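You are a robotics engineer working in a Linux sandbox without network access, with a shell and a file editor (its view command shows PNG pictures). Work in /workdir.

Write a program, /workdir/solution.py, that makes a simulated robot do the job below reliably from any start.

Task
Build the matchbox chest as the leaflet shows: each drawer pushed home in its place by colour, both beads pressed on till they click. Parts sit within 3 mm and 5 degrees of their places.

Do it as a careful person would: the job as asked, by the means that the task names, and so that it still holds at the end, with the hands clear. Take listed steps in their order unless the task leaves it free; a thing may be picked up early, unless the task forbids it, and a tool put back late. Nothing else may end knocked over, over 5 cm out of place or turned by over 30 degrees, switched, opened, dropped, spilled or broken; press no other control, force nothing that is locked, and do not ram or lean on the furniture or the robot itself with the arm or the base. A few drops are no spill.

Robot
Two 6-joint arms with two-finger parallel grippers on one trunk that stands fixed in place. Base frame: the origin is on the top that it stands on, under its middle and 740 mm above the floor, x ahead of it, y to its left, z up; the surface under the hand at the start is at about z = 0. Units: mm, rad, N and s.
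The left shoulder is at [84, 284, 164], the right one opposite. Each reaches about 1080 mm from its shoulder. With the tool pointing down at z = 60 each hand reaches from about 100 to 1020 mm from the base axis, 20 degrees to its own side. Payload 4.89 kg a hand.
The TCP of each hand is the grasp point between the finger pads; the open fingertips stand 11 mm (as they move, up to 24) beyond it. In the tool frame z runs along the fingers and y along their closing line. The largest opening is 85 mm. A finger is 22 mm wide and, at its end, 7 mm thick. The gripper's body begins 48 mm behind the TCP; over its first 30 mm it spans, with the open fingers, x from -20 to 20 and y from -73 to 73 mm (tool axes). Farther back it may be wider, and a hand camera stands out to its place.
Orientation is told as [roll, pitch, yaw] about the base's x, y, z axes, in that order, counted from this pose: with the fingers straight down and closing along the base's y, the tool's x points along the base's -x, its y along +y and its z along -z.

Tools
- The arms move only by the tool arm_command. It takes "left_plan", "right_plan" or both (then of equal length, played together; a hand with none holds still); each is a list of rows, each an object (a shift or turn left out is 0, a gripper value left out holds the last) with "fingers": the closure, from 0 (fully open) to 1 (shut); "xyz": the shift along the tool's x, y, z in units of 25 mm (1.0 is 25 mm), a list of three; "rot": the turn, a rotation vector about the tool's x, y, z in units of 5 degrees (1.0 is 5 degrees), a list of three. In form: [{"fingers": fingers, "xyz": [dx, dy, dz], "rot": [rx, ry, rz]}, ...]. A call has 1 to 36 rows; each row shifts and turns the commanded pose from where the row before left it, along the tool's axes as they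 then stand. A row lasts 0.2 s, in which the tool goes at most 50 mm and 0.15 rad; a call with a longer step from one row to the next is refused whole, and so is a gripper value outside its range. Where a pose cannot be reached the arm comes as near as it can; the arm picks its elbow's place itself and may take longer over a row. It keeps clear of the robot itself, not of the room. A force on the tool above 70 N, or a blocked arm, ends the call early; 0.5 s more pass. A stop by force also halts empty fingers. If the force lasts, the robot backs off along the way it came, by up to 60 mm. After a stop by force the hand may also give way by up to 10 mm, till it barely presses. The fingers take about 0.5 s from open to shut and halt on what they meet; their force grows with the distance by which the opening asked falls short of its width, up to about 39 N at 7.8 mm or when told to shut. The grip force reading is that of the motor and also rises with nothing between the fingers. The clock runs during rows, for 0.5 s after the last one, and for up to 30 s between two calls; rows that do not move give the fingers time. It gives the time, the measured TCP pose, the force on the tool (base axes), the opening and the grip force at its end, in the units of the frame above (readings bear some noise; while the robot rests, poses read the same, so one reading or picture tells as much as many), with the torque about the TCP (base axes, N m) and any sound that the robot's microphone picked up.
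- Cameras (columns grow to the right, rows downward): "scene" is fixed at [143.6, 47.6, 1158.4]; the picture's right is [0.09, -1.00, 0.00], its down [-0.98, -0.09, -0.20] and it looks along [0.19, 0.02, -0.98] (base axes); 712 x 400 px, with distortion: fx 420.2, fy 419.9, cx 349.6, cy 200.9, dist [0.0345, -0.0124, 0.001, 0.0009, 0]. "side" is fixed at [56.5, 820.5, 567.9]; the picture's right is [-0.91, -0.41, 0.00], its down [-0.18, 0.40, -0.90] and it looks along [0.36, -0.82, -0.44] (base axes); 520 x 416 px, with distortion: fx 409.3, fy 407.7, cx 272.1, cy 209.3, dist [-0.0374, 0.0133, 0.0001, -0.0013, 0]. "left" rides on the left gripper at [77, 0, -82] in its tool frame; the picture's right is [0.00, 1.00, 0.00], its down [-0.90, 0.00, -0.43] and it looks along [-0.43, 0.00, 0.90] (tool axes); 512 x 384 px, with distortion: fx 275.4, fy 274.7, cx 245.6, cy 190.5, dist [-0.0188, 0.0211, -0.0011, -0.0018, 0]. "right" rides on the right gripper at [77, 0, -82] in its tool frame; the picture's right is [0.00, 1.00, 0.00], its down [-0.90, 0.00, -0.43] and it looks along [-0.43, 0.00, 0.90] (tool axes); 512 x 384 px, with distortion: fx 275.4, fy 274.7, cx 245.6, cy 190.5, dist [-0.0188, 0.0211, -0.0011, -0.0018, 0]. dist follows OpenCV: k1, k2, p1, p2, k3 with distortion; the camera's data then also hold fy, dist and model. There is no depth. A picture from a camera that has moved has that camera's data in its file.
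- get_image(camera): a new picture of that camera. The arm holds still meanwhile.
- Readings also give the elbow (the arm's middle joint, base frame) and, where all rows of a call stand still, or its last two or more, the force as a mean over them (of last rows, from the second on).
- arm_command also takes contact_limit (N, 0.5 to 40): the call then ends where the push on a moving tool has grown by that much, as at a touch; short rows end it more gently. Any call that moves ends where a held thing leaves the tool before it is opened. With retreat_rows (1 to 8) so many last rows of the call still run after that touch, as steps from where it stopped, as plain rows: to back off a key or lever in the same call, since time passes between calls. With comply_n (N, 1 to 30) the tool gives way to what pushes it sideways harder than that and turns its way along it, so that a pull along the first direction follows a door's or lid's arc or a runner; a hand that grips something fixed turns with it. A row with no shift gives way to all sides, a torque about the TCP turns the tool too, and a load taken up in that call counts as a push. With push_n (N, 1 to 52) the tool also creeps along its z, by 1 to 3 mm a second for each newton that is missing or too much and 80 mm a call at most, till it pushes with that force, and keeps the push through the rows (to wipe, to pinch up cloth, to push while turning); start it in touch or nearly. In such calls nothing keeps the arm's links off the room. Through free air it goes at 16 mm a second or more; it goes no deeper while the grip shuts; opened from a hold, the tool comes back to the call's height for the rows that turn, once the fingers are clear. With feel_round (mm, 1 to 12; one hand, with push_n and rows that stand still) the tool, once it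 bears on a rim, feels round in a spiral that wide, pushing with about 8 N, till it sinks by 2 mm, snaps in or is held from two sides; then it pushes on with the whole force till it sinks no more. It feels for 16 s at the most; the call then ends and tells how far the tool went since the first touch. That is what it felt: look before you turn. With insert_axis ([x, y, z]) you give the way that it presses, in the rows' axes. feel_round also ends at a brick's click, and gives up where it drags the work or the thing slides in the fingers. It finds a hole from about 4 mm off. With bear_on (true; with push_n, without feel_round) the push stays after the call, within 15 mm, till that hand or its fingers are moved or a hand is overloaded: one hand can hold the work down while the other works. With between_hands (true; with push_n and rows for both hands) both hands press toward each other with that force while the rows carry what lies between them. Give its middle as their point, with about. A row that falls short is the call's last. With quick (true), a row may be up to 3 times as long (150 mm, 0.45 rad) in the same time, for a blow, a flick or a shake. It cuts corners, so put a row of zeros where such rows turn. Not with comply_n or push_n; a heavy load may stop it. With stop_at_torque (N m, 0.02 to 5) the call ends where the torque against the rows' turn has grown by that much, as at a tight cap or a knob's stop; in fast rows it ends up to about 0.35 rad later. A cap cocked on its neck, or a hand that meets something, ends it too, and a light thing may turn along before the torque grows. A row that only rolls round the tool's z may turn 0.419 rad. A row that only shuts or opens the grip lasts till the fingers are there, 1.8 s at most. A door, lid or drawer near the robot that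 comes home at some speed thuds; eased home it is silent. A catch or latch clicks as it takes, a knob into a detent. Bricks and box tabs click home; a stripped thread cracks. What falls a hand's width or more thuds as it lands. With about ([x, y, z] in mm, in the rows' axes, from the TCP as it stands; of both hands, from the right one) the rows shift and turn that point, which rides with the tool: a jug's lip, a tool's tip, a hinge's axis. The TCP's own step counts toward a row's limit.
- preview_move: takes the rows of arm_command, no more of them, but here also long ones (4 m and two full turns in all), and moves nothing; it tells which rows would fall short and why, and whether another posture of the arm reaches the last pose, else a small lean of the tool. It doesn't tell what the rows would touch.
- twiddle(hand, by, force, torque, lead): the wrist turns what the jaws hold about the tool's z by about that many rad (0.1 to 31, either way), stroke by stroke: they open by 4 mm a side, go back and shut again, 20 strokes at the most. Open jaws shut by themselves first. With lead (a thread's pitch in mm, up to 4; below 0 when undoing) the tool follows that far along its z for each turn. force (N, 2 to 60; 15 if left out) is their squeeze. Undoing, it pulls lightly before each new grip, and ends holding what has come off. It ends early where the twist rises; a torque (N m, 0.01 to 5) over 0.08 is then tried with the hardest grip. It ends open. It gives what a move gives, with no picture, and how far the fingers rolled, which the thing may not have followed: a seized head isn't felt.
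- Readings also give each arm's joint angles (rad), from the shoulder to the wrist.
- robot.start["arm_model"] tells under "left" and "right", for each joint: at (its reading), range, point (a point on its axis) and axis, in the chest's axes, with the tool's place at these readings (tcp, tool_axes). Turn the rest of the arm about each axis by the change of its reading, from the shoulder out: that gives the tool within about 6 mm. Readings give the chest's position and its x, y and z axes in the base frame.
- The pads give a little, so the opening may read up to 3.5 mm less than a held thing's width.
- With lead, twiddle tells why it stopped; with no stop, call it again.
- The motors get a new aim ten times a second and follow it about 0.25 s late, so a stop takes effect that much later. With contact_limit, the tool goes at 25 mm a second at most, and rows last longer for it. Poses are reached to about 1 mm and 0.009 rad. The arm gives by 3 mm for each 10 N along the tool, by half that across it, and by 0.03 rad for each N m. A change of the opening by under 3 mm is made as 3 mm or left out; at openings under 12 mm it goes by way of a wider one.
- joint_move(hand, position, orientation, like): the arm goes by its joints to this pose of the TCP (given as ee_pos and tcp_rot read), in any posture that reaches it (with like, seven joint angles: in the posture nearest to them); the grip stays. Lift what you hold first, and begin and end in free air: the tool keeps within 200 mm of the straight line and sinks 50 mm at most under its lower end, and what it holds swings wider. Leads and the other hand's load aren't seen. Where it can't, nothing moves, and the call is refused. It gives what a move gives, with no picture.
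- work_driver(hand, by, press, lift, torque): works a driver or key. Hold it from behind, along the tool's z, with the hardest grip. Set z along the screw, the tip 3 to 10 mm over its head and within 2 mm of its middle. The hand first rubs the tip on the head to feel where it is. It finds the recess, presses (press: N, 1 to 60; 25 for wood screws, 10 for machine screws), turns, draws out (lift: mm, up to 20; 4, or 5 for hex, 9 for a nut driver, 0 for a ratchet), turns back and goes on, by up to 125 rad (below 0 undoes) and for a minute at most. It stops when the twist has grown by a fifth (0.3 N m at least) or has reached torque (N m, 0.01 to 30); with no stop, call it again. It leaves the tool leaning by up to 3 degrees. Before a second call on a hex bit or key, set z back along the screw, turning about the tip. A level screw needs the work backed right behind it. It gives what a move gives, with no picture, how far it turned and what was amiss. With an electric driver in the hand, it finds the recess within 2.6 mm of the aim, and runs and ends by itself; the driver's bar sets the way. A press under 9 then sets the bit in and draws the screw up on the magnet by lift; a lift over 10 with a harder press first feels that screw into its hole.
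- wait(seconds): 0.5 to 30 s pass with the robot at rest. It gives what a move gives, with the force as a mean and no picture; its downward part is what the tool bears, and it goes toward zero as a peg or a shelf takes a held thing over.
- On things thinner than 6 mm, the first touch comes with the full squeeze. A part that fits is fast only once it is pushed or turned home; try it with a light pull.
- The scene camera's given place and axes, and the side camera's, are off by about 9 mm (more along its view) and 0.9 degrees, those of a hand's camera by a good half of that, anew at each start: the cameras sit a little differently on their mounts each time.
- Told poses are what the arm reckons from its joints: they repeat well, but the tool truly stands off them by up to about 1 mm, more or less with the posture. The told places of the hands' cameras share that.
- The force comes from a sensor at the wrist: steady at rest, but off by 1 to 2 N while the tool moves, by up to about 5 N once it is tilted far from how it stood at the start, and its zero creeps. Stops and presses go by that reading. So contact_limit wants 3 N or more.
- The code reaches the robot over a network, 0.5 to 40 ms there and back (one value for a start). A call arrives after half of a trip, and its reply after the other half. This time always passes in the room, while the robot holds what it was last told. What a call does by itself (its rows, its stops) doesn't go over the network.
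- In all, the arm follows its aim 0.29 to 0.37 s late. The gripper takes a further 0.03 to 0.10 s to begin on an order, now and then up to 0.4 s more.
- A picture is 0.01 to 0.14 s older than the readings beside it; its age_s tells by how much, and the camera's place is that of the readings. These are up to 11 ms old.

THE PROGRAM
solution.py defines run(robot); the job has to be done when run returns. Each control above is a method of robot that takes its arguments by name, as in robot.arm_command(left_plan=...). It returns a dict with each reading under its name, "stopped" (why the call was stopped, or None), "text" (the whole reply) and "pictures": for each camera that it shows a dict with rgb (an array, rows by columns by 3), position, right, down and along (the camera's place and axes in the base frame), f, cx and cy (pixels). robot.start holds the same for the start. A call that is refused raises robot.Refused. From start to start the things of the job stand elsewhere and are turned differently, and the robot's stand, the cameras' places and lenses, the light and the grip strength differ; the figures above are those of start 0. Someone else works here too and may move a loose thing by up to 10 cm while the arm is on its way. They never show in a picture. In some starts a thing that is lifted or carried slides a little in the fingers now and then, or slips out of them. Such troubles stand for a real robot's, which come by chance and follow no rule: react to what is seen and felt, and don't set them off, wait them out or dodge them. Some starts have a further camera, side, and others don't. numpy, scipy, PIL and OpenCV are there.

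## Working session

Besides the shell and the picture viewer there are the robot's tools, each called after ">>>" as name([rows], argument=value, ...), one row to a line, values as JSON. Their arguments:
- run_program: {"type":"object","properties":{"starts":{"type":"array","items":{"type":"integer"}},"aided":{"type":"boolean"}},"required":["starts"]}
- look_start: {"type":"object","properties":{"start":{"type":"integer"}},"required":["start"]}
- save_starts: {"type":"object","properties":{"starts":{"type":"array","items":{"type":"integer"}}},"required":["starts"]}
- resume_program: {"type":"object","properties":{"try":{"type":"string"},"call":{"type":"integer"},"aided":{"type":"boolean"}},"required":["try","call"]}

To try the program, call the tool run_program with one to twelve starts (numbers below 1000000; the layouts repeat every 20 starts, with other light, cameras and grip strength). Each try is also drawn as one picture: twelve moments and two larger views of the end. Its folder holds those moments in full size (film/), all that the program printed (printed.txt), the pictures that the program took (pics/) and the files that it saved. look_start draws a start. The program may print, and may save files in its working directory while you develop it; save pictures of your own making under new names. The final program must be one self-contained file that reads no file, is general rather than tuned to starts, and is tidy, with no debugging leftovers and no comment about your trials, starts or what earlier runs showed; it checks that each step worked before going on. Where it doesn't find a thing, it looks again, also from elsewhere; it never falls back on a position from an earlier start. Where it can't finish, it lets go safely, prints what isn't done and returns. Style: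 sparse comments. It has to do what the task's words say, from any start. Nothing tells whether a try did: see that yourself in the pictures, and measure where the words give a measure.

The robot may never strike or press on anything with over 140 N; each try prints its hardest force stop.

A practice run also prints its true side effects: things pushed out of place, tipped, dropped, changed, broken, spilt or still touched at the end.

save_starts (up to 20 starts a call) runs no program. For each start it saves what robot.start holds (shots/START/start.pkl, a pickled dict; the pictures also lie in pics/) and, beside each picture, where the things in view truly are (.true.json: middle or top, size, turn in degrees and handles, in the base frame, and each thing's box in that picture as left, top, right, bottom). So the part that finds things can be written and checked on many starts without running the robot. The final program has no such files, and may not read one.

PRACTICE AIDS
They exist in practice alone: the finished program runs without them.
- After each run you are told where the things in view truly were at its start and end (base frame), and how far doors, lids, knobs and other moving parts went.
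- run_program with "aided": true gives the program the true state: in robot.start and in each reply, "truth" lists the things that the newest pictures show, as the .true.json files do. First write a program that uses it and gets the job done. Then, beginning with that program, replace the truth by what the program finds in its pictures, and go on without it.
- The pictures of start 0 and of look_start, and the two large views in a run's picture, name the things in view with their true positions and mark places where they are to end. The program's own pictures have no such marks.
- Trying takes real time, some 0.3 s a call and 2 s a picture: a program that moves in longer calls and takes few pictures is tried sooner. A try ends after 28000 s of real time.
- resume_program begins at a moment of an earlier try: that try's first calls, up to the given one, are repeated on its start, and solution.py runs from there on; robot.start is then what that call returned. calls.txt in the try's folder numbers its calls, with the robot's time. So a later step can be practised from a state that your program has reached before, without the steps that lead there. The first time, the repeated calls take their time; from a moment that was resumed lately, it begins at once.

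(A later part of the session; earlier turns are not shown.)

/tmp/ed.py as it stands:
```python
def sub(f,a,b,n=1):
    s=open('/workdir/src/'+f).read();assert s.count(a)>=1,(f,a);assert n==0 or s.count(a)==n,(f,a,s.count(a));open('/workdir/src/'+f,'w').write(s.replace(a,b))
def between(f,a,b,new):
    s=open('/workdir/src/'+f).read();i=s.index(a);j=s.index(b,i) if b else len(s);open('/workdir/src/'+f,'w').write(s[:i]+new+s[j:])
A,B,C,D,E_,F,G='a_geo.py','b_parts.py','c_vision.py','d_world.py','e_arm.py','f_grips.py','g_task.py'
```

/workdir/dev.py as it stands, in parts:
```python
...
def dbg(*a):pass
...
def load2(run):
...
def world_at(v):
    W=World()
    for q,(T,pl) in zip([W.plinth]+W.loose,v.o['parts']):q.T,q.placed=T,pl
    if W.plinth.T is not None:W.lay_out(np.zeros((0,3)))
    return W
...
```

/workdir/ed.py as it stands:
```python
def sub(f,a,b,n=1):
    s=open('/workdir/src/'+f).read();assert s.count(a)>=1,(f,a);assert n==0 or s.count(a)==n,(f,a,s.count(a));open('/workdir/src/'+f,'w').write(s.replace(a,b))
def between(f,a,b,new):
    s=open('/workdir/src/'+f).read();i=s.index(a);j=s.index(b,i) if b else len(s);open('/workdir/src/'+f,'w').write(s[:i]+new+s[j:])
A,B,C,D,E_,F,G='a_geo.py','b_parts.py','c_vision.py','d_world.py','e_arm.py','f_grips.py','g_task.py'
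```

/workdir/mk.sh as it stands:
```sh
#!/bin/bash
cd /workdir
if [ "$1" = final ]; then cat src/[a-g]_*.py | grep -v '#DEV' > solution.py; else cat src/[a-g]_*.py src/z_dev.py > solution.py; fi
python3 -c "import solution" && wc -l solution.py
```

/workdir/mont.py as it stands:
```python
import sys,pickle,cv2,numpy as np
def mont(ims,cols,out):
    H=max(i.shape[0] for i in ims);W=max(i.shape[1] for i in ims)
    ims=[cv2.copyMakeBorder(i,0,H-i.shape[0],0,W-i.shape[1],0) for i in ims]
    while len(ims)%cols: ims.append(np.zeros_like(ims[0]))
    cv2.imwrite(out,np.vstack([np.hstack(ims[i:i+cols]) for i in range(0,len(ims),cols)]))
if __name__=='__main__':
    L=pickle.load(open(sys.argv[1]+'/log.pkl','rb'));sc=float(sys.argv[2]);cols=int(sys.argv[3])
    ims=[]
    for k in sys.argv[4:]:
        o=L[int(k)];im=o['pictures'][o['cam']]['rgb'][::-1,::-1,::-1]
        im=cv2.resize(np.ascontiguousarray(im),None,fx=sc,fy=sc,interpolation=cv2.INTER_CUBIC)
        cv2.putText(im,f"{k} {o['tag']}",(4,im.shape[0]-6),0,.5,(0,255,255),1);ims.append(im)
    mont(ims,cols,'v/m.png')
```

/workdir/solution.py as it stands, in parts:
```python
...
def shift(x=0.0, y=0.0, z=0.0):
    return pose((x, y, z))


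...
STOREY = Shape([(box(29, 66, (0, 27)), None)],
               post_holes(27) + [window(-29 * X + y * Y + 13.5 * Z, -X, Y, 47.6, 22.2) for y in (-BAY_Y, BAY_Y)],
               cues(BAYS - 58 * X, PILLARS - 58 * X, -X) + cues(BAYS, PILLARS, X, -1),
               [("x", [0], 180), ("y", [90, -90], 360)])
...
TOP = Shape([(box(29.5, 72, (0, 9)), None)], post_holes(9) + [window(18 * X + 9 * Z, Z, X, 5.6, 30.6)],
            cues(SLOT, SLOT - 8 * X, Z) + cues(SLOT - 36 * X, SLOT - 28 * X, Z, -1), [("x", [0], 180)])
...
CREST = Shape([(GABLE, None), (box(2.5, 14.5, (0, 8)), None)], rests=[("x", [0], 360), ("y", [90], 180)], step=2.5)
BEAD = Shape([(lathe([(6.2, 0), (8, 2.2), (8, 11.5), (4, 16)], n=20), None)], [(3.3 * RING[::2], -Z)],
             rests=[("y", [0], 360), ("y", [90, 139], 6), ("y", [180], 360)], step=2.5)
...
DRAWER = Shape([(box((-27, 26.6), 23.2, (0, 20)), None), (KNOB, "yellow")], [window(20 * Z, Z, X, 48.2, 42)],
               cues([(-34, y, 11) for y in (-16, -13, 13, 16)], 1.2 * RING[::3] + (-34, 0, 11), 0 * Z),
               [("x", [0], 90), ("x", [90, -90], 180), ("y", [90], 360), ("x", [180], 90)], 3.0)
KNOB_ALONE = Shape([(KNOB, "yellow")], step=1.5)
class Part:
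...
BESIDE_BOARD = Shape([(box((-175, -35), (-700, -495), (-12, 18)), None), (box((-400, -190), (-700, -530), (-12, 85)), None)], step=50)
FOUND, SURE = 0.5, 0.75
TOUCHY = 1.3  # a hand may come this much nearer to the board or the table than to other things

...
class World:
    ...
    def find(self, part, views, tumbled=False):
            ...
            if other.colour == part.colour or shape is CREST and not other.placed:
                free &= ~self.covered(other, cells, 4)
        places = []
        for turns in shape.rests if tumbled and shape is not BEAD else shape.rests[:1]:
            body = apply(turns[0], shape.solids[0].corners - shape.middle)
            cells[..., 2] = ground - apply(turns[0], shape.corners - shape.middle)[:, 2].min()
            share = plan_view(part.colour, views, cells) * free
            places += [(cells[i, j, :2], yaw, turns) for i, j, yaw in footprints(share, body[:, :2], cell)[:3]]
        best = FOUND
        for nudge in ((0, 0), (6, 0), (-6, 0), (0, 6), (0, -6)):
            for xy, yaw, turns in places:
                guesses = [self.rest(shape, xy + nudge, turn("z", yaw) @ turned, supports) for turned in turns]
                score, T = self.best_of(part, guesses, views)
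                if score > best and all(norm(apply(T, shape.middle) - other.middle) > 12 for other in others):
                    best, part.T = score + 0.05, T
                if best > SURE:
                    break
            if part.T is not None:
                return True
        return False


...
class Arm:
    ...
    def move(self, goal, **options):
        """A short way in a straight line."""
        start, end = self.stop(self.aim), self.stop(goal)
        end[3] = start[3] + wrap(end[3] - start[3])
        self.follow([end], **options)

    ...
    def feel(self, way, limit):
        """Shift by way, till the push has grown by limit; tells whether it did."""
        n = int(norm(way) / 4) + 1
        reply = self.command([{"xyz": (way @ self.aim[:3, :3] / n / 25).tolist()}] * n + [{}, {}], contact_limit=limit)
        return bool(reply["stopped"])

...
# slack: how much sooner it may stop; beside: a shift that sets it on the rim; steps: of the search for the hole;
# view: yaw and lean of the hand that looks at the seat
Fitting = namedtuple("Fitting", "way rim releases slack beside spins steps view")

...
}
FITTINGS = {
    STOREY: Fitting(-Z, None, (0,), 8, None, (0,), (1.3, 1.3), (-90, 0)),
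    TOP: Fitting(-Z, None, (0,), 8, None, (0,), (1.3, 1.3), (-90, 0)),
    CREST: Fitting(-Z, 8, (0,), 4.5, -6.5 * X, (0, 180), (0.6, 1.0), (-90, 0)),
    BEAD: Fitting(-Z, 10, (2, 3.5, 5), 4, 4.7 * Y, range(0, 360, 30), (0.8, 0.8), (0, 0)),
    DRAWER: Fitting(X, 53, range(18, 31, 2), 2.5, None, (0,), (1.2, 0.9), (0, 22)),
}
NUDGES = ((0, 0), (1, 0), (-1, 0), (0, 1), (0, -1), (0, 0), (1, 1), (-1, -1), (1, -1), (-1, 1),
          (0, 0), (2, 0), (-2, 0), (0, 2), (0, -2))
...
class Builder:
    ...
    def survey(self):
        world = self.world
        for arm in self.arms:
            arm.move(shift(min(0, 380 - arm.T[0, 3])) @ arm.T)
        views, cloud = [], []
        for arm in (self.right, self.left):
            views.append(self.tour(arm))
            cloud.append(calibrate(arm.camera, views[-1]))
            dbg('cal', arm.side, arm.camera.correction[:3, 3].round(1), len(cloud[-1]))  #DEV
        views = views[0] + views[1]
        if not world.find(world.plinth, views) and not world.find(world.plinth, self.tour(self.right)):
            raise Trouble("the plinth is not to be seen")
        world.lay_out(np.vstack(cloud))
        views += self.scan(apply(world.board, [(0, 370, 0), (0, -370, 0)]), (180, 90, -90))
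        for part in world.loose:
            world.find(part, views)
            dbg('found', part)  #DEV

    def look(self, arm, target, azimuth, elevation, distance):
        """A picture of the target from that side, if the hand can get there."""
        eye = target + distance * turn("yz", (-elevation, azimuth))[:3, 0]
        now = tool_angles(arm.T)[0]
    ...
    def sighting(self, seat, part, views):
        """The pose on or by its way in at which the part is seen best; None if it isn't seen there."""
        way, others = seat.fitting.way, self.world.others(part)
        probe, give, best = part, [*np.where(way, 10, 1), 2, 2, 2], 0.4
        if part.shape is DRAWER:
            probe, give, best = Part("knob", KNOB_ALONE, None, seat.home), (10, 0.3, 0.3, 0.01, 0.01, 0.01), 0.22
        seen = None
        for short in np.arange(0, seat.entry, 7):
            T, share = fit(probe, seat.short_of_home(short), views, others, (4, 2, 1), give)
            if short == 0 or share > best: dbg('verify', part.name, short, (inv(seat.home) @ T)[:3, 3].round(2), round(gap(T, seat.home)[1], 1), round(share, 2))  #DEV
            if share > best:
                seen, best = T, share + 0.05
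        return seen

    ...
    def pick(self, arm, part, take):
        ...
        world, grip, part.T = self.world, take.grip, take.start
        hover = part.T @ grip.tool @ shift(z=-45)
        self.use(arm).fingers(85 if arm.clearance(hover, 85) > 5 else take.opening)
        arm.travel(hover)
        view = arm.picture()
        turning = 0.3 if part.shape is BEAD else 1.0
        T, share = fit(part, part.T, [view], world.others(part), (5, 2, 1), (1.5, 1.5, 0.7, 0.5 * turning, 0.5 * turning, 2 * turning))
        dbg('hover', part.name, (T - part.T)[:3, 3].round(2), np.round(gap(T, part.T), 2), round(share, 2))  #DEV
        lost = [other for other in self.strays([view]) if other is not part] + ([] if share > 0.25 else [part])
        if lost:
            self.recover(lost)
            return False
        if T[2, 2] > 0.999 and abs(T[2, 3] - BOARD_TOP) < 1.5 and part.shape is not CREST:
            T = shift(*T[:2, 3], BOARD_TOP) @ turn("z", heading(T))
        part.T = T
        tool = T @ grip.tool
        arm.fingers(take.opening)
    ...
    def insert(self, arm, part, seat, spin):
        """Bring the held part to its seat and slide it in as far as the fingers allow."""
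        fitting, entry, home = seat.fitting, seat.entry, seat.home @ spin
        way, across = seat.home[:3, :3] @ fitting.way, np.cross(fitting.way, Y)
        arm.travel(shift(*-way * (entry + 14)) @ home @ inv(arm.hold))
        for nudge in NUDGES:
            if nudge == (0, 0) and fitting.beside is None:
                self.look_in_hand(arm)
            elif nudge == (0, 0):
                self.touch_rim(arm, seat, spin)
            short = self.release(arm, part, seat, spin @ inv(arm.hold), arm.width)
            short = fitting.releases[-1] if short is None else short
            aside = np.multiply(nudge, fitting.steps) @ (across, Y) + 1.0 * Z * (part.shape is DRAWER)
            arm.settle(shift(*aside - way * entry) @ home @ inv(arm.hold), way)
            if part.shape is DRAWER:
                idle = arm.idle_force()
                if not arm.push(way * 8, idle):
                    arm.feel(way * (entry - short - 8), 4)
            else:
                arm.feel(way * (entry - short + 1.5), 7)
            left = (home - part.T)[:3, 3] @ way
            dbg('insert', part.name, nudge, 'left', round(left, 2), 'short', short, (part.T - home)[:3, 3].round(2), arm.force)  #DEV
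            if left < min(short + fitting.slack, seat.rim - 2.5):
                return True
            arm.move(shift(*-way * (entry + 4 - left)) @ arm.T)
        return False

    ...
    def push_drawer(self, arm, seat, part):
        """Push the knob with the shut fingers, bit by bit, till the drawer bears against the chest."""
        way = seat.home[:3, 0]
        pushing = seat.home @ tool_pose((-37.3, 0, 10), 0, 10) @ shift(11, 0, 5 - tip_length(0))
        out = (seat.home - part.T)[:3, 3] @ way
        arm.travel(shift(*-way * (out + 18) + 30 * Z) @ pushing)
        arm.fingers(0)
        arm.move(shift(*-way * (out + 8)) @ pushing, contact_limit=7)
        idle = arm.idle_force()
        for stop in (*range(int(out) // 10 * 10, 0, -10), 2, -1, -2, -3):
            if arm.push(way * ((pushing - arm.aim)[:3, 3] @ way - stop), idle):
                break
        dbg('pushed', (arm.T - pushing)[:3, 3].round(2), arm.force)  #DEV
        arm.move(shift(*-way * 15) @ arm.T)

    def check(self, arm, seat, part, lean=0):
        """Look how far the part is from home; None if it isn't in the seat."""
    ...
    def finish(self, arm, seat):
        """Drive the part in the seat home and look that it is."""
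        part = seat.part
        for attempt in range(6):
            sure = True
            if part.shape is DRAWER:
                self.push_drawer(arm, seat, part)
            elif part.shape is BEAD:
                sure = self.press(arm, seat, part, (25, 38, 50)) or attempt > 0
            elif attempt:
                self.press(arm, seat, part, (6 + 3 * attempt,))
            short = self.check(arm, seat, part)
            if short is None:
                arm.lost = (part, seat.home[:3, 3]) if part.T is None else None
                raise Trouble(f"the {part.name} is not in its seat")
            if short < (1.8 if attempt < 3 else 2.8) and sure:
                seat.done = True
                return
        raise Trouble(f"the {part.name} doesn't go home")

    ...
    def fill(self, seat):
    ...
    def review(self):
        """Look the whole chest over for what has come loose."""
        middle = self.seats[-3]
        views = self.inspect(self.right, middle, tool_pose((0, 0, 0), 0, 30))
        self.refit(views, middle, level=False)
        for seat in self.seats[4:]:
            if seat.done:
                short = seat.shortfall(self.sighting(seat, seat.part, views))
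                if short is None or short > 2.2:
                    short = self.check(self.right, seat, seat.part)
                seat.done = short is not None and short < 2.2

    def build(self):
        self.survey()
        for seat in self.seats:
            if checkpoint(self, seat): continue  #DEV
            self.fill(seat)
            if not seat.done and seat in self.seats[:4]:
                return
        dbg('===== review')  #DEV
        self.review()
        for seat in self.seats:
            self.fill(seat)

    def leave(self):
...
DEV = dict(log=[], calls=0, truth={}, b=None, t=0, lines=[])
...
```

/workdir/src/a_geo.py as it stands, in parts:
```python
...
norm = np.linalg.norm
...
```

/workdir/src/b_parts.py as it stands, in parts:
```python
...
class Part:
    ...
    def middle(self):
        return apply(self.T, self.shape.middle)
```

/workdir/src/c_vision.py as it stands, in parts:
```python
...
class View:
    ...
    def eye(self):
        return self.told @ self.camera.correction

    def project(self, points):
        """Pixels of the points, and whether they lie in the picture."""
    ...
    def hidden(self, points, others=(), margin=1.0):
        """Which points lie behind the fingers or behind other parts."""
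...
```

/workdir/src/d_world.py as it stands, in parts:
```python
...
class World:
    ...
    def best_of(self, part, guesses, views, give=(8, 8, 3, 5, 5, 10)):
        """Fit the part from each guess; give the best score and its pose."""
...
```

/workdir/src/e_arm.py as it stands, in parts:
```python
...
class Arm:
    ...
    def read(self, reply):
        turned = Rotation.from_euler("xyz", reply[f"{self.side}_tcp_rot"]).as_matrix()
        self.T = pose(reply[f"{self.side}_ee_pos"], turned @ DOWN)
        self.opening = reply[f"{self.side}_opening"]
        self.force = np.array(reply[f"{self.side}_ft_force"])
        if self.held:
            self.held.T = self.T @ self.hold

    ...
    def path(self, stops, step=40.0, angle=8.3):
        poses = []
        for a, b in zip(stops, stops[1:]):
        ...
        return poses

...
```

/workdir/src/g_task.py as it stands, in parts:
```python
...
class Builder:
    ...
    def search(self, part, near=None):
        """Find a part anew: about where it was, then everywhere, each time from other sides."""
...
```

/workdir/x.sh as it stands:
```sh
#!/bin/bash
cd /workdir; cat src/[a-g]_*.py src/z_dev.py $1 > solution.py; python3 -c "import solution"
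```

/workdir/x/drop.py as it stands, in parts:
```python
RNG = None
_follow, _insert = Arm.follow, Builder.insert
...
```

View /workdir/v/a.png

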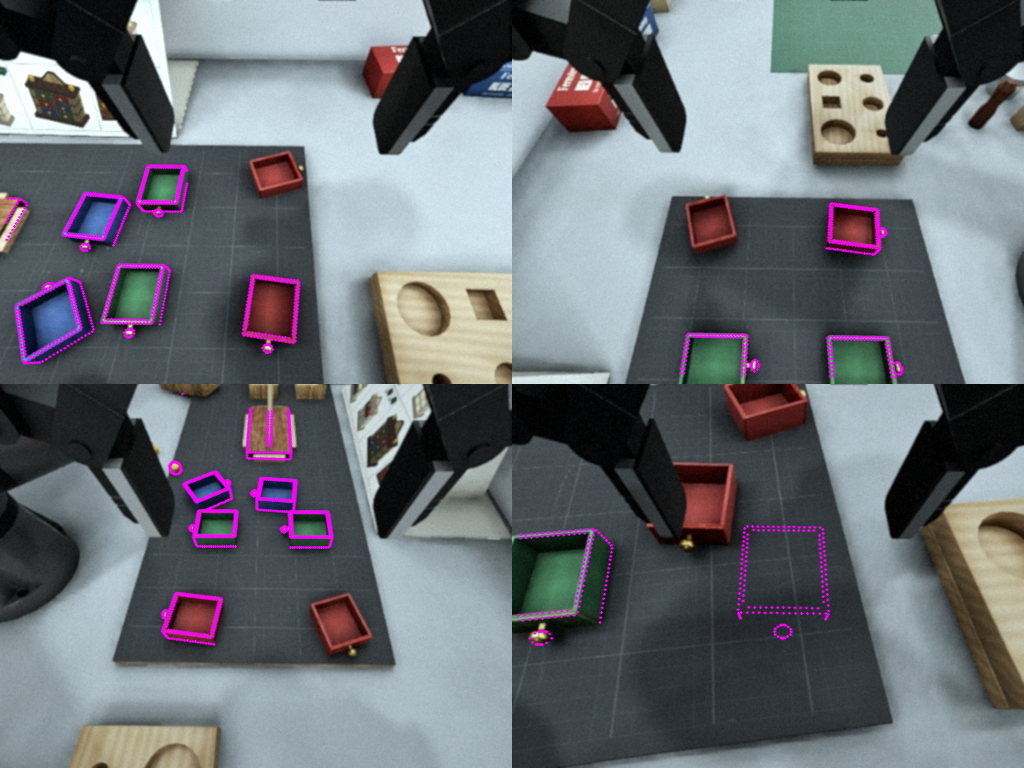

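```bash
cd /workdir && cat > t24.py <<'EOF'
from dev import *
import re
for run in sorted(glob.glob('runs/020*')+glob.glob('runs/017*'))[int(sys.argv[1])::2]:
    V,c=load2(os.path.abspath(run));n=int(re.search(r'p(\d+)\] =====',open(run+'/dbg.txt').read())[1]);W=world_at(V[n]);out=[]
    for p in W.loose:
        if p.T is None:p.T=world_at(V[117]).drawers[2].T if 'start13' in run else None
        if p.T is None:continue
        spot=p.middle[None];vs=sorted([v for v in V[:n] if v.project(spot)[1][0] and not v.hidden(spot)[0]],key=lambda v:norm(v.eye[:3,3]-spot))
        r=[W.best_of(p,[p.T],vs[:k])[0] for k in (7,4)]
        if min(r)<.66:out.append(f"{p.name[:5]} {r[0]:.2f}/{r[1]:.2f}")
    print(run[-11:],' | '.join(out),flush=True)
EOF
export OMP_NUM_THREADS=1; python3 t24.py 0 > /tmp/a0.txt 2>&1 & python3 t24.py 1; wait; cat /tmp/a0.txt
```

```text
017_start12 red d 0.54/0.53 | bead 0.65/0.64 | crest 0.59/0.56
/017_start4 blue  0.64/0.69 | red d 0.60/0.67 | crest 0.57/0.62
/017_start9 crest 0.60/0.64
020_start13 red d 0.64/0.69 | blue  0.61/0.65 | red d 0.47/0.50 | crest 0.56/0.61
020_start16 crest 0.49/0.51
020_start19 red d 0.74/0.63 | crest 0.54/0.54
020_start26 crest 0.59/0.56
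/017_start1 red d 0.59/0.66 | crest 0.54/0.58
/017_start3 crest 0.54/0.60
/017_start6 red d 0.65/0.64 | crest 0.58/0.57
020_start11 crest 0.56/0.60
020_start14 red d 0.60/0.60 | red d 0.64/0.61 | crest 0.50/0.53
020_start18 crest 0.60/0.67
020_start21 store 0.55/0.52 | red d 0.51/0.55 | blue  0.68/0.65 | red d 0.50/0.49 | crest 0.50/0.53
```

```bash
cd /workdir && grep -a -h -B3 "insert.*drawer (0, 0) left [45]" runs/020*/dbg.txt | grep -av "^--\|settle" | cut -d']' -f2- | cut -c1-110 | paste - - - | cut -c1-230; echo; grep -a -h -B1 "insert.*drawer (0, 0) left [123]" runs/020*/dbg.txt | grep -a push | sed 's/.*\] *\[//' | awk '{printf "%s ", $1=="" ? $2 : $1}'
```

```text
 in hand green drawer 2 [-0.29  0.17 -0.62] [-0.01 -0.01  0.05] 0.56	 push [ 8. -0. -0.] [-1.   0.2  0.2]	 insert green drawer (0, 0) left 50.25 short 30 [-50.25   0.3    0.8 ] [-0.9  0.1  1.5]
 down [-0.83  0.31  0.12] [0.  0.3 2.7]	 in hand blue drawer 2 [ 0.38  0.36 -0.02] [-0.   -0.27  0.02] 0.7	 insert blue drawer (0, 0) left 54.64 short 22 [-54.64   0.26   0.9 ] [1.4 0.8 0.8]
 down [ 0.26  0.39 -0.84] [ 0.6  0.9 -0.3]	 in hand blue drawer 2 [ 1.44 -0.11 -0.55] [ 0.01  0.58 -0.02] 0.6	 insert blue drawer (0, 0) left 54.31 short 30 [-5.431e+01  5.000e-02  8.000e-01] [ 0.5  1.4 -0.8]
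 insert blue drawer (0, -1) left 53.94 short 30 [-53.94  -0.6    0.7 ] [ 0.2  1.2 -0.9]	 in hand blue drawer 2 [ 1.2  -0.09 -0.07] [ 0.    0.14 -0.01] 0.58	 insert blue drawer (0, 0) left 53.74 short 30 [-53.74   0.5    0.6 ] [ 0.
 down [0.19 0.19 0.1 ] [-0.3 -2.   1.3]	 in hand blue drawer 2 [ 0.23  0.16 -0.02] [-0.02 -0.33  0.02] 0.54	 insert blue drawer (0, 0) left 53.34 short 24 [-53.34  -0.24   0.85] [-0.5 -1.6  1.3]
 down [-0.74  0.17 -0.55] [ 1.  -0.1  0.2]	 in hand red drawer 2 [-0.36  0.42 -0.2 ] [-0.01 -0.32  0.01] 0.63	 insert red drawer (0, 0) left 53.28 short 22 [-53.28  -0.31   0.42] [ 2.   0.5 -0.4]
 down [ 0.32  0.28 -0.19] [-0.9  0.5  2.5]	 in hand red drawer 2 [ 0.96 -0.05 -0.12] [ 0.   -0.41  0.02] 0.67	 insert red drawer (0, 0) left 54.11 short 22 [-54.11   0.16   0.75] [0.8 0.5 1.9]
 in hand green drawer 2 [0.07 0.21 0.66] [ 0.01 -0.52 -0.01] 0.61	 push [ 8. -0.  0.] [-1.  -0.4 -0.6]	 insert green drawer (0, 0) left 49.39 short 22 [-49.39   0.27   0.64] [-2.  -1.2 -1. ]
 down [-0.08 -0.39 -0.36] [-0.8  0.7 -0.2]	 in hand red drawer 2 [ 0.77 -0.06  0.52] [ 0.01 -0.73 -0.04] 0.59	 insert red drawer (0, 0) left 53.77 short 22 [-53.77   0.09   0.3 ] [ 0.1 -0.3 -1. ]
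 down [-0.37 -0.28 -0.26] [-0.1  0.3  0.1]	 in hand red drawer 2 [0.62 0.   0.6 ] [ 0.   -0.57 -0.02] 0.62	 insert red drawer (0, 0) left 53.7 short 22 [-53.7   -0.32   0.8 ] [-0.2 -1.  -0.3]

-0.4 -0.8 -0.7 -0.4 -0.5 0.5 -0.2 0.5 0.1 0. -0.3 1. -0.7 0.5 0.2 0.2 0.3 0. -0.1 0.8 -0.3 -0.1 -0.2 0. 0. 0.6 -0.1 -0.7 1. 0.2 1.4 1.2 0.1 0.1 -0.2 -0.1 -0.3 0.3 0. 
```

```bash
cd /workdir && python3 - <<'EOF'
from ed import *
sub(D,'''FOUND, SURE = 0.5, 0.75
''','')
sub(D,'''        best = FOUND
''','''        best = 0.4 if shape is DRAWER else 0.5
''')
sub(D,'if best > SURE:','if best > 0.75:')
sub(G,'''            dbg('found', part)  #DEV
''','''            dbg('found', part)  #DEV
        for part in world.loose:
            if part.T is None:
                self.search(part)
''')
sub(G,'[] if share > 0.25 else [part]','[] if share > 0.2 else [part]')
sub(F,'''# view: yaw and lean of the hand that looks at the seat
Fitting = namedtuple("Fitting", "way rim releases slack beside spins steps view")''','''# view: yaw and lean of the hand that looks at the seat; share: of the part's edges that show there, at the least
Fitting = namedtuple("Fitting", "way rim releases slack beside spins steps view share")''')
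between(F,'FITTINGS = {','NUDGES','''FITTINGS = {
    STOREY: Fitting(-Z, None, (0,), 8, None, (0,), (1.3, 1.3), (-90, 0), 0.4),
    TOP: Fitting(-Z, None, (0,), 8, None, (0,), (1.3, 1.3), (-90, 0), 0.4),
    CREST: Fitting(-Z, 8, (0,), 4.5, -6.5 * X, (0, 180), (0.6, 1.0), (0, 28), 0.27),
    BEAD: Fitting(-Z, 10, (2, 3.5, 5), 4, 4.7 * Y, range(0, 360, 30), (0.8, 0.8), (0, 0), 0.4),
    DRAWER: Fitting(X, 53, range(18, 31, 2), 2.5, None, (0,), (1.2, 0.9), (0, 22), 0.22),
}
''')
sub(G,'''        probe, give, best = part, [*np.where(way, 10, 1), 2, 2, 2], 0.4
        if part.shape is DRAWER:
            probe, give, best = Part("knob", KNOB_ALONE, None, seat.home), (10, 0.3, 0.3, 0.01, 0.01, 0.01), 0.22
        seen = None
''','''        probe, give = part, [*np.where(way, 10, 1), 2, 2, 2]
        if part.shape is DRAWER:
            probe, give = Part("knob", KNOB_ALONE, None, seat.home), (10, 0.3, 0.3, 0.01, 0.01, 0.01)
        seen, best = None, seat.fitting.share
''')
sub(G,'+ 1.0 * Z * (part.shape is DRAWER)','+ 1.5 * Z * (part.shape is DRAWER)')
sub(G,'''0, -10), 2, -1, -2, -3):''','''0, -10), 3, 1, 0, -1, -2, -3):''')
sub(G,'''        arm.move(shift(*-way * 15) @ arm.T)
''','''        arm.feel(-way * 15, 10)
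''')
sub(G,'''if short < (1.8 if attempt < 3 else 2.8) and sure:''','''if short < (HOME if attempt < 3 else NEARLY_HOME) and sure:''')
sub(G,'''                if short is None or short > 2.2:
                    short = self.check(self.right, seat, seat.part)
                seat.done = short is not None and short < 2.2
''','''                if short is None or short > HOME:
                    short = self.check(self.right, seat, seat.part)
                seat.done = short is not None and short < HOME
''')
sub(G,'''        dbg('===== review')  #DEV
        self.review()
        for seat in self.seats:
            self.fill(seat)
''','''        for _ in range(3):
            dbg('===== review')  #DEV
            self.review()
            undone = [seat for seat in self.seats if not seat.done]
            for seat in undone:
                self.fill(seat)
            if not any(seat.done for seat in undone):
                break
''')
sub(G,'''LENS = ''','''HOME, NEARLY_HOME = 1.6, 2.8  # how far short a part may be seen to sit; the second if more pushing doesn't help
LENS = ''')
EOF
./mk.sh; awk 'length>120' solution.py | grep -v DEV | grep -v "^ *dbg\|DEV\[" | wc -l; python3 -m pyflakes --version 2>&1 | head -1
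```

```text
1744 solution.py
27
python3.13: No module named pyflakes
```

```bash
cd /workdir && cp x/drop.py x/both.py && cat >> x/both.py <<'EOF'
_plans = Builder.plans
RNG2 = None
def plans(b, part, seat):
    global RNG2
    if RNG2 is None: RNG2 = np.random.default_rng(int(abs(b.robot.start['left_ee_pos'][1]) * 10))
    seen = DEV.setdefault('shoved', [])
    if part not in seen:
        seen.append(part)
        if part.shape is not CREST and RNG2.random() < 0.25:
            dbg('FORCED SHOVE', part)
            return iter(())
    return _plans(b, part, seat)
Builder.plans = plans
EOF
./x.sh x/both.py
```

```text
(no output)
```

>>> run_program(starts=[7,8,12,15,17,3])

```text
start 7: the program ran to its end; ended at 2294 s after 1655 calls; force stops 0; side effects: none; picture: runs/021_start7/film.png
truly, at the start (base frame, mm): chest storey middle [474.0, 125.0, 26.0], turned -90.0 degrees; matchbox drawer middle [447.0, -238.0, 22.0], turned -96.0 degrees; matchbox drawer middle [439.0, -312.0, 22.0], turned -90.0 degrees; chest storey middle [386.0, 114.0, 26.0], turned 77.0 degrees; matchbox drawer middle [464.0, -423.0, 22.0], turned 88.0 degrees; matchbox drawer middle [314.0, -220.0, 22.0], turned -90.0 degrees; chest storey middle [218.0, 127.0, 25.0], turned -163.0 degrees; matchbox drawer middle [302.0, -312.0, 22.0], turned -149.0 degrees; matchbox drawer middle [301.0, -465.0, 22.0], turned -4.0 degrees; chest top middle [484.0, 308.0, 17.0], turned 124.0 degrees; crest middle [284.0, 275.0, 33.0], turned -90.0 degrees; corner bead middle [186.0, -139.0, 8.0], turned 90.0 degrees; corner bead middle [239.0, -197.0, 20.0], turned -44.0 degrees; chest kit leaflet middle [637.0, -58.0, 133.0], turned -90.0 degrees; chest plinth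 middle [389.0, -70.0, 68.0], turned -90.0 degrees; chest kit board middle [374.0, -70.0, 11.0], turned -90.0 degrees
truly, at the end (base frame, mm): chest storey middle [390.0, -70.0, 65.0], turned -90.0 degrees; matchbox drawer middle [384.0, -95.0, 64.0], turned -90.0 degrees; matchbox drawer middle [384.0, -44.0, 91.0], turned -90.0 degrees; chest storey middle [390.0, -70.0, 38.0], turned 90.0 degrees; matchbox drawer middle [384.0, -95.0, 91.0], turned -90.0 degrees; matchbox drawer middle [384.0, -45.0, 37.0], turned -90.0 degrees; chest storey middle [390.0, -70.0, 92.0], turned -90.0 degrees; matchbox drawer middle [384.0, -94.0, 37.0], turned -90.0 degrees; matchbox drawer middle [384.0, -44.0, 64.0], turned -90.0 degrees; chest top middle [390.0, -70.0, 110.0], turned -90.0 degrees; crest middle [408.0, -69.0, 126.0], turned -90.0 degrees; corner bead middle [389.0, -127.0, 122.0], turned 143.0 degrees; corner bead middle [389.0, -12.0, 122.0], turned -74.0 degrees; beech block middle [284.0, -645.0, 14.0], turned -90.0 degrees; stain bottle middle [164.0, -632.0, 39.0], turned -90.0 degrees; burnisher middle [89.0, -632.0, 39.0], turned -90.0 degrees
storey 1: the storey is out of reach
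storey 1: the storey was dropped
top: the top slipped out of the fingers
left bead: the bead was dropped
right bead: the bead was dropped
crest: the crest was dropped
green drawer of storey 1: the green drawer was dropped
blue drawer of storey 2: the blue drawer was dropped
green drawer of storey 3: the green drawer was dropped
The chest is built.

start 8: the program ran to its end; ended at 2390 s after 1828 calls; force stops 0; side effects: none; picture: runs/021_start8/film.png
truly, at the start (base frame, mm): chest storey middle [474.0, 125.0, 26.0], turned -90.0 degrees; matchbox drawer middle [403.0, -229.0, 22.0], turned -94.0 degrees; matchbox drawer middle [439.0, -312.0, 22.0], turned -90.0 degrees; chest storey middle [360.0, 127.0, 26.0], turned -171.0 degrees; matchbox drawer middle [375.0, -444.0, 22.0], turned -2.0 degrees; matchbox drawer middle [314.0, -220.0, 22.0], turned -90.0 degrees; chest storey middle [217.0, 140.0, 24.0], turned 108.0 degrees; matchbox drawer middle [314.0, -312.0, 22.0], turned -90.0 degrees; matchbox drawer middle [292.0, -411.0, 22.0], turned 50.0 degrees; chest top middle [388.0, 262.0, 17.0], turned 24.0 degrees; crest middle [284.0, 275.0, 33.0], turned -90.0 degrees; corner bead middle [164.0, 19.0, 8.0], turned 158.0 degrees; corner bead middle [198.0, -149.0, 8.0], turned 33.0 degrees; chest kit leaflet middle [641.0, -54.0, 133.0], turned -89.0 degrees; chest plinth middle [389.0, -70.0, 68.0], turned -90.0 degrees; chest kit board middle [374.0, -70.0, 11.0], turned -90.0 degrees
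truly, at the end (base frame, mm): chest storey middle [390.0, -70.0, 65.0], turned -90.0 degrees; matchbox drawer middle [384.0, -94.0, 64.0], turned -90.0 degrees; matchbox drawer middle [384.0, -44.0, 91.0], turned -90.0 degrees; chest storey middle [390.0, -70.0, 92.0], turned -90.0 degrees; matchbox drawer middle [384.0, -45.0, 64.0], turned -90.0 degrees; matchbox drawer middle [384.0, -45.0, 37.0], turned -90.0 degrees; chest storey middle [390.0, -70.0, 38.0], turned -90.0 degrees; matchbox drawer middle [384.0, -95.0, 37.0], turned -90.0 degrees; matchbox drawer middle [384.0, -94.0, 91.0], turned -90.0 degrees; chest top middle [389.0, -69.0, 110.0], turned -90.0 degrees; crest middle [407.0, -69.0, 126.0], turned 90.0 degrees; corner bead middle [389.0, -12.0, 122.0], turned 99.0 degrees; corner bead middle [389.0, -127.0, 122.0], turned 3.0 degrees; beech block middle [284.0, -645.0, 14.0], turned -90.0 degrees; stain bottle middle [164.0, -632.0, 39.0], turned -90.0 degrees; wax brush middle [169.0, -712.0, 45.0], turned -90.0 degrees
storey 2: the storey was dropped
top: the top was dropped
crest: the crest was dropped
red drawer of storey 2: the red drawer was dropped
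blue drawer of storey 2: the blue drawer was dropped
blue drawer of storey 2: the blue drawer doesn't go home
blue drawer of storey 2: the blue drawer is not in its seat
green drawer of storey 3: the green drawer was dropped
red drawer of storey 3: the red drawer was dropped
The chest is built.

start 12: the program ran to its end; ended at 597 s after 411 calls; force stops 0; side effects: none; picture: runs/021_start12/film.png
truly, at the start (base frame, mm): chest storey middle [423.0, -27.0, 26.0], turned -91.0 degrees; matchbox drawer middle [390.0, -260.0, 22.0], turned 12.0 degrees; matchbox drawer middle [389.0, -362.0, 22.0], turned -90.0 degrees; chest storey middle [326.0, 75.0, 26.0], turned -90.0 degrees; matchbox drawer middle [425.0, -497.0, 22.0], turned 43.0 degrees; matchbox drawer middle [249.0, -245.0, 22.0], turned -127.0 degrees; chest storey middle [148.0, 117.0, 22.0], turned -133.0 degrees; matchbox drawer middle [269.0, -340.0, 22.0], turned 176.0 degrees; matchbox drawer middle [272.0, -529.0, 22.0], turned 89.0 degrees; chest top middle [342.0, 261.0, 17.0], turned -47.0 degrees; crest middle [234.0, 225.0, 33.0], turned -90.0 degrees; corner bead middle [142.0, -45.0, 9.0], turned -2.0 degrees; corner bead middle [130.0, -168.0, 8.0], turned 149.0 degrees; chest kit leaflet middle [589.0, -120.0, 133.0], turned -90.0 degrees; chest plinth middle [339.0, -120.0, 68.0], turned -90.0 degrees; chest kit board middle [324.0, -120.0, 11.0], turned -90.0 degrees
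truly, at the end (base frame, mm): chest storey middle [339.0, -117.0, 42.0], turned -90.0 degrees; matchbox drawer middle [390.0, -260.0, 22.0], turned 12.0 degrees; matchbox drawer middle [389.0, -362.0, 22.0], turned -90.0 degrees; chest storey middle [295.0, 63.0, 26.0], turned -89.0 degrees; matchbox drawer middle [425.0, -497.0, 22.0], turned 43.0 degrees; matchbox drawer middle [249.0, -245.0, 22.0], turned -127.0 degrees; chest storey middle [137.0, 138.0, 21.0], turned -143.0 degrees; matchbox drawer middle [269.0, -340.0, 22.0], turned 176.0 degrees; matchbox drawer middle [272.0, -529.0, 22.0], turned 89.0 degrees; chest top middle [342.0, 261.0, 17.0], turned -47.0 degrees; crest middle [234.0, 225.0, 33.0], turned -90.0 degrees; corner bead middle [142.0, -45.0, 9.0], turned -2.0 degrees; corner bead middle [130.0, -168.0, 8.0], turned 149.0 degrees; beech block middle [234.0, -695.0, 14.0], turned -90.0 degrees; stain bottle middle [114.0, -682.0, 39.0], turned -90.0 degrees; wax brush middle [119.0, -762.0, 45.0], turned -90.0 degrees
storey 1: the storey was dropped
storey 1: the left arm was stopped in row 1 (left hand): the force on the tool changed by as much as was asked; the commanded pose now lies on the row's line, as far along as the tool got
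storey 1: the storey doesn't go in
storey 1: the storey is out of reach
Not done: storey 1, storey 2, storey 3, top, left bead, right bead, crest, blue drawer of storey 1, green drawer of storey 1, red drawer of storey 2, blue drawer of storey 2, green drawer of storey 3, red drawer of storey 3.

start 15: the program ran to its end; ended at 1541 s after 1201 calls; force stops 0; side effects: none; picture: runs/021_start15/film.png
truly, at the start (base frame, mm): chest storey middle [474.0, 75.0, 26.0], turned -90.0 degrees; matchbox drawer middle [473.0, -210.0, 22.0], turned -155.0 degrees; matchbox drawer middle [414.0, -349.0, 22.0], turned 169.0 degrees; chest storey middle [376.0, 75.0, 26.0], turned -90.0 degrees; matchbox drawer middle [439.0, -454.0, 22.0], turned -90.0 degrees; matchbox drawer middle [326.0, -257.0, 22.0], turned 13.0 degrees; chest storey middle [190.0, 220.0, 14.0], turned 89.0 degrees; matchbox drawer middle [280.0, -373.0, 22.0], turned -145.0 degrees; matchbox drawer middle [325.0, -493.0, 22.0], turned -141.0 degrees; chest top middle [378.0, 260.0, 17.0], turned -34.0 degrees; crest middle [284.0, 225.0, 33.0], turned -90.0 degrees; corner bead middle [229.0, -76.0, 20.0], turned 24.0 degrees; corner bead middle [197.0, -173.0, 8.0], turned 40.0 degrees; chest kit leaflet middle [643.0, -181.0, 133.0], turned -92.0 degrees; chest plinth middle [389.0, -120.0, 68.0], turned -90.0 degrees; chest kit board middle [374.0, -120.0, 11.0], turned -90.0 degrees
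truly, at the end (base frame, mm): chest storey middle [390.0, -119.0, 92.0], turned -90.0 degrees; matchbox drawer middle [384.0, -94.0, 37.0], turned -90.0 degrees; matchbox drawer middle [384.0, -145.0, 37.0], turned -90.0 degrees; chest storey middle [390.0, -120.0, 38.0], turned -90.0 degrees; matchbox drawer middle [384.0, -144.0, 91.0], turned -90.0 degrees; matchbox drawer middle [384.0, -144.0, 64.0], turned -90.0 degrees; chest storey middle [390.0, -119.0, 65.0], turned -90.0 degrees; matchbox drawer middle [384.0, -94.0, 91.0], turned -90.0 degrees; matchbox drawer middle [383.0, -95.0, 64.0], turned -90.0 degrees; chest top middle [390.0, -119.0, 110.0], turned -90.0 degrees; crest middle [408.0, -119.0, 126.0], turned -90.0 degrees; corner bead middle [389.0, -177.0, 122.0], turned -7.0 degrees; corner bead middle [389.0, -62.0, 122.0], turned 13.0 degrees; beech block middle [284.0, -695.0, 14.0], turned -90.0 degrees; stain bottle middle [164.0, -682.0, 39.0], turned -90.0 degrees; wax brush middle [169.0, -762.0, 45.0], turned -90.0 degrees
storey 2: the storey was dropped
crest: the crest was dropped
blue drawer of storey 1: the blue drawer was dropped
green drawer of storey 3: the green drawer was dropped
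The chest is built.

start 17: the program ran to its end; ended at 2942 s after 2181 calls; force stops 0; side effects: none; picture: runs/021_start17/film.png
truly, at the start (base frame, mm): chest storey middle [474.0, 125.0, 26.0], turned -90.0 degrees; matchbox drawer middle [384.0, -194.0, 22.0], turned 114.0 degrees; matchbox drawer middle [402.0, -305.0, 22.0], turned 54.0 degrees; chest storey middle [384.0, 123.0, 26.0], turned 86.0 degrees; matchbox drawer middle [395.0, -430.0, 22.0], turned -13.0 degrees; matchbox drawer middle [277.0, -175.0, 22.0], turned 176.0 degrees; chest storey middle [228.0, 77.0, 26.0], turned -67.0 degrees; matchbox drawer middle [233.0, -266.0, 22.0], turned -36.0 degrees; matchbox drawer middle [289.0, -402.0, 22.0], turned 111.0 degrees; chest top middle [450.0, 363.0, 14.0], turned -163.0 degrees; crest middle [284.0, 275.0, 33.0], turned -90.0 degrees; corner bead middle [201.0, -19.0, 8.0], turned -68.0 degrees; corner bead middle [200.0, -91.0, 8.0], turned 65.0 degrees; chest kit leaflet middle [646.0, -26.0, 133.0], turned -89.0 degrees; chest plinth middle [389.0, -70.0, 68.0], turned -90.0 degrees; chest kit board middle [374.0, -70.0, 11.0], turned -90.0 degrees
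truly, at the end (base frame, mm): chest storey middle [390.0, -71.0, 38.0], turned -90.0 degrees; matchbox drawer middle [384.0, -95.0, 64.0], turned -90.0 degrees; matchbox drawer middle [384.0, -96.0, 37.0], turned -90.0 degrees; chest storey middle [390.0, -71.0, 65.0], turned 90.0 degrees; matchbox drawer middle [384.0, -95.0, 91.0], turned -89.0 degrees; matchbox drawer middle [384.0, -46.0, 37.0], turned -90.0 degrees; chest storey middle [390.0, -70.0, 92.0], turned -90.0 degrees; matchbox drawer middle [384.0, -45.0, 91.0], turned -90.0 degrees; matchbox drawer middle [384.0, -46.0, 64.0], turned -90.0 degrees; chest top middle [390.0, -70.0, 110.0], turned -90.0 degrees; crest middle [473.0, 105.0, 32.0], turned -139.0 degrees; corner bead middle [389.0, -128.0, 122.0], turned -118.0 degrees; corner bead middle [389.0, -13.0, 122.0], turned 35.0 degrees; beech block middle [284.0, -645.0, 14.0], turned -90.0 degrees; stain bottle middle [164.0, -632.0, 39.0], turned -90.0 degrees; wax brush middle [169.0, -712.0, 45.0], turned -90.0 degrees
storey 1: the storey was dropped
storey 2: the storey slipped out of the fingers
top: the top was dropped
top: the top slipped out of the fingers
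right bead: the bead was dropped
crest: the crest was dropped
crest: a crest is not to be seen
blue drawer of storey 1: the blue drawer was dropped
green drawer of storey 1: the green drawer was dropped
red drawer of storey 2: the red drawer was dropped
crest: a crest is not to be seen
Not done: crest.

start 3: the program ran to its end; ended at 2676 s after 1861 calls; force stops 0; side effects: none; picture: runs/021_start3/film.png
truly, at the start (base frame, mm): chest storey middle [474.0, 75.0, 26.0], turned -90.0 degrees; matchbox drawer middle [422.0, -270.0, 22.0], turned -113.0 degrees; matchbox drawer middle [467.0, -378.0, 22.0], turned -172.0 degrees; chest storey middle [351.0, 59.0, 26.0], turned 163.0 degrees; matchbox drawer middle [376.0, -529.0, 22.0], turned 149.0 degrees; matchbox drawer middle [288.0, -234.0, 22.0], turned 14.0 degrees; chest storey middle [190.0, 107.0, 22.0], turned -152.0 degrees; matchbox drawer middle [314.0, -362.0, 22.0], turned -90.0 degrees; matchbox drawer middle [293.0, -490.0, 22.0], turned 2.0 degrees; chest top middle [421.0, 283.0, 17.0], turned 65.0 degrees; crest middle [284.0, 225.0, 33.0], turned -90.0 degrees; corner bead middle [187.0, -93.0, 8.0], turned 94.0 degrees; corner bead middle [244.0, -174.0, 20.0], turned -4.0 degrees; chest kit leaflet middle [639.0, -120.0, 133.0], turned -90.0 degrees; chest plinth middle [389.0, -120.0, 68.0], turned -90.0 degrees; chest kit board middle [374.0, -120.0, 11.0], turned -90.0 degrees
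truly, at the end (base frame, mm): chest storey middle [390.0, -120.0, 65.0], turned -90.0 degrees; matchbox drawer middle [384.0, -145.0, 64.0], turned -90.0 degrees; matchbox drawer middle [384.0, -95.0, 91.0], turned -90.0 degrees; chest storey middle [390.0, -120.0, 38.0], turned -90.0 degrees; matchbox drawer middle [383.0, -145.0, 91.0], turned -90.0 degrees; matchbox drawer middle [384.0, -95.0, 37.0], turned -90.0 degrees; chest storey middle [390.0, -120.0, 92.0], turned -90.0 degrees; matchbox drawer middle [384.0, -146.0, 37.0], turned -90.0 degrees; matchbox drawer middle [384.0, -95.0, 64.0], turned -90.0 degrees; chest top middle [390.0, -120.0, 110.0], turned -90.0 degrees; crest middle [408.0, -120.0, 126.0], turned -90.0 degrees; corner bead middle [389.0, -178.0, 122.0], turned -141.0 degrees; corner bead middle [389.0, -63.0, 122.0], turned -31.0 degrees; beech block middle [284.0, -695.0, 14.0], turned -90.0 degrees; stain bottle middle [164.0, -682.0, 39.0], turned -90.0 degrees
storey 3: the storey was dropped
right bead: the bead was dropped
crest: the crest was dropped
blue drawer of storey 1: the blue drawer was dropped
green drawer of storey 3: the green drawer was dropped
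The chest is built.
```

```bash
cd /workdir; f() { awk "/===== $2 /,/===== $3 /" runs/021_start$1/dbg.txt | grep -av "best\|reach \|settle\|support\|in hand\|chest \[" | cut -c1-125 | sed 's/ [0-9]*s p/ p/'; }; echo "# 7"; f 7 0 1; echo "# 17"; f 17 1 2; echo "# 12"; f 12 0 1 | awk '!/insert/ || NR%4==0'
```

```text
# 7
[98 p30] ===== 0 storey 1
[106 p32] examined storey [218.3 126.5  25.2] y-163 t9 0.88 2
[106 p32] FORCED SHOVE storey [218.3 126.5  25.2] y-163 t9
[110 p32] TROUBLE the storey is out of reach
[117 p34] examined storey [386.1 114.1  26. ] y77 t1 0.79 2
[119 p34] plan left cost 0.0 72 [77. -0. -1.] [-90.   0.  -0.]
[131 p38] hover storey [-0.52 -1.    0.46] [1.21 0.26] 0.83
[134 p38] down [ 0.06 -0.07 -0.36] [ 0.2 -0.4  0.5]
[139 p38] FORCED DROP storey [389.3 -70.5 155.9] y-90 t0 23 26
[139 p38] TROUBLE the storey was dropped
[150 p41] verify storey 0.0 [ 0.22  1.86 -3.96] 6.1 0.15
[165 p45] found again storey [499.1 -61.1  25.4] y74 t0
[173 p47] examined storey [474.1 125.2  25.9] y-90 t0 0.87 2
[175 p47] plan left cost 0.0 72 [-90.   0.  -0.] [-90.  -0.   0.]
[178 p48] hover storey [0.27 0.12 0.35] [0.46 0.26] 0.92
[181 p48] down [ 0.01 -0.23 -0.56] [-0.6 -0.2  0.8]
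[186 p48] FORCED DROP storey [432.1  27.2 144.9] y-90 t0 2 5
[186 p48] TROUBLE the storey was dropped
[197 p51] verify storey 0.0 [ 0.2   1.81 -3.45] 5.9 0.15
[209 p55] found again storey [467.2 121.9  25.8] y88 t0
[215 p57] examined storey [218.1 126.5  25. ] y-164 t9 0.89 2
[217 p57] plan left cost 0.0 72 [-164.   -9.    3.] [-90.  -0.   0.]
[221 p58] hover storey [-0.09  0.32 -0.04] [0.33 1.14] 0.03
[221 p58] lost storey [218.1 126.5  25. ] y-164 t9
[233 p62] found again storey [127.8 138.1  13.5] y-167 t0
[241 p64] examined storey [499.  -61.2  25.4] y74 t0 0.86 2
[243 p64] plan right cost 0.0 72 [74.  0. -0.] [-90.   0.   0.]
[255 p68] hover storey [-0.52  0.09  0.27] [0.59 0.13] 0.83
[258 p68] down [ 0.4  -0.54  0.54] [-0.6 -0.2  0.3]
[267 p69] insert storey (0, 0) left 0.4 short 0 [0.42 0.37 0.4 ] [ 0.  -0.4  3.5]
[279 p72] verify storey 0.0 [ 0.15 -0.01  0.01] 0.3 0.89
[279 p72] ===== 1 storey 2
# 17
[337 p78] ===== 1 storey 2
[345 p80] examined storey [304.5 -28.1  24.9] y-98 t0 0.79 2
[347 p80] plan right cost 0.0 72 [-98.  -0.   0.] [-91.  -0.   0.]
[360 p84] hover storey [-0.08 -0.1  -0.27] [0.3  0.09] 0.97
[363 p84] down [ 0.22  0.36 -0.66] [ 0.5 -0.1  0.6]
[366 p84] STOPPED stopped in row 3 (right hand): the held thing left the tool; the commanded pose is now the measured on
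[366 p84] DROP storey [304.  -28.4  60.8] y-98 t0 49.1
[366 p84] TROUBLE the storey slipped out of the fingers
[377 p87] verify storey 0.0 [-0.16  0.75  7.31] 0.5 0.2
[389 p91] found again storey [304.8 -28.   24.8] y83 t0
[397 p93] examined storey [397.2  67.9  25.2] y160 t0 0.76 2
[399 p93] plan left cost 1.0 72 [-20.   0.  -0.] [90. -0. -0.]
[412 p97] hover storey [-0.21 -0.31  0.5 ] [0.63 0.1 ] 0.98
[414 p97] down [-0.05  0.14 -0.66] [0.6 0.1 0.5]
[423 p98] insert storey (0, 0) left -0.1 short 0 [ 0.  -0.1 -0.1] [-1.   1.9  4.7]
[435 p101] verify storey 0.0 [ 0.15 -0.05 -0.01] 0.6 0.63
[435 p101] ===== 2 storey 3
# 12
[98 p30] ===== 0 storey 1
[106 p32] examined storey [326.2  75.3  25.8] y-90 t0 0.92 2
[108 p32] plan left cost 0.0 72 [-90.  -0.  -0.] [-90.  -0.   0.]
[120 p36] hover storey [ 0.13  1.21 -0.21] [1.24 0.51] 0.85
[123 p36] down [-0.27 -0.39 -0.86] [-0.4 -0.2  0.2]
[128 p36] FORCED DROP storey [ 340.1 -119.4  156.3] y-90 t0 5 8
[128 p36] TROUBLE the storey was dropped
[139 p39] verify storey 0.0 [-0.32  1.67 -4.37] 1.5 0.22
[153 p43] found again storey [340.5   7.5  32.6] y-96 t5
[161 p45] examined storey [340.6   8.5  32.4] y-96 t6 0.91 2
[163 p45] plan left cost 0.0 72 [-96.   6.   0.] [-90.  -0.   0.]
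[166 p46] hover storey [ 0.04 -0.11 -0.51] [0.53 0.06] 0.91
[169 p46] down [-0.02 -0.6  -0.18] [ 0.2 -0.2  0.7]
[176 p47] TROUBLE the left arm was stopped in row 1 (left hand): the force on the tool changed by as much as was asked; 
[182 p48] SLID
[193 p50] examined storey [148.2 117.1  22.2] y-133 t8 0.89 2
[193 p50] FORCED SHOVE storey [148.2 117.1  22.2] y-133 t8
[201 p50] shoved storey [148.2 117.1  22.2] y-133 t8 [0. 1. 0.] -45 0
[201 p50] lost storey [148.2 117.1  22.2] y-133 t8
[214 p54] found again storey [137.4 138.4  21. ] y-143 t7
[221 p56] examined storey [423.4 -26.6  25.7] y-91 t0 0.84 2
[223 p56] plan left cost 0.0 72 [-91.   0.   0.] [-90.  -0.   0.]
[235 p60] hover storey [-0.09  0.24 -0.34] [0.42 0.17] 0.84
[238 p60] down [ 0.22 -0.16 -0.76] [ 0.4 -0.1  0.6]
[265 p61] insert storey (0, 1) left 104.2 short 0 [9.000e-02 1.540e+00 1.042e+02] [0.  0.3 1.6]
[271 p62] SLID
[280 p62] insert storey (1, 1) left 103.95 short 0 [  1.61   1.19 103.95] [-0.2 -0.4  1.8]
[294 p63] SLID
[313 p63] insert storey (0, 2) left 103.8 short 0 [ -0.38   2.85 103.8 ] [-0.7 -0.3  1.7]
[318 p63] TROUBLE the storey doesn't go in
[336 p67] examined storey [ 339.7 -120.1  140.9] y-90 t0 0.15 4
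[336 p67] lost storey [ 339.7 -120.1  140.9] y-90 t0
[349 p71] found again storey [ 355.2 -116.8   26.9] y-93 t90
[355 p73] examined storey [ 355.9 -116.1   25.8] y93 t88 0.54 2
[355 p73] lost storey [295.1  70.3  39.4] y-90 t0
[369 p77] found again storey [295.2  64.   25.4] y-89 t0
[377 p79] examined storey [ 356.  -116.1   25.7] y-93 t92 0.52 2
[381 p79] TROUBLE the storey is out of reach
[388 p81] examined storey [ 356.  -116.1   25.6] y93 t88 0.53 2
[391 p81] TROUBLE the storey is out of reach
[398 p83] examined storey [ 355.8 -116.4   26. ] y93 t88 0.51 2
[401 p83] TROUBLE the storey is out of reach
[408 p85] examined storey [ 355.9 -116.    25.8] y-93 t92 0.51 2
[411 p85] TROUBLE the storey is out of reach
[411 p85] cpu 42
```

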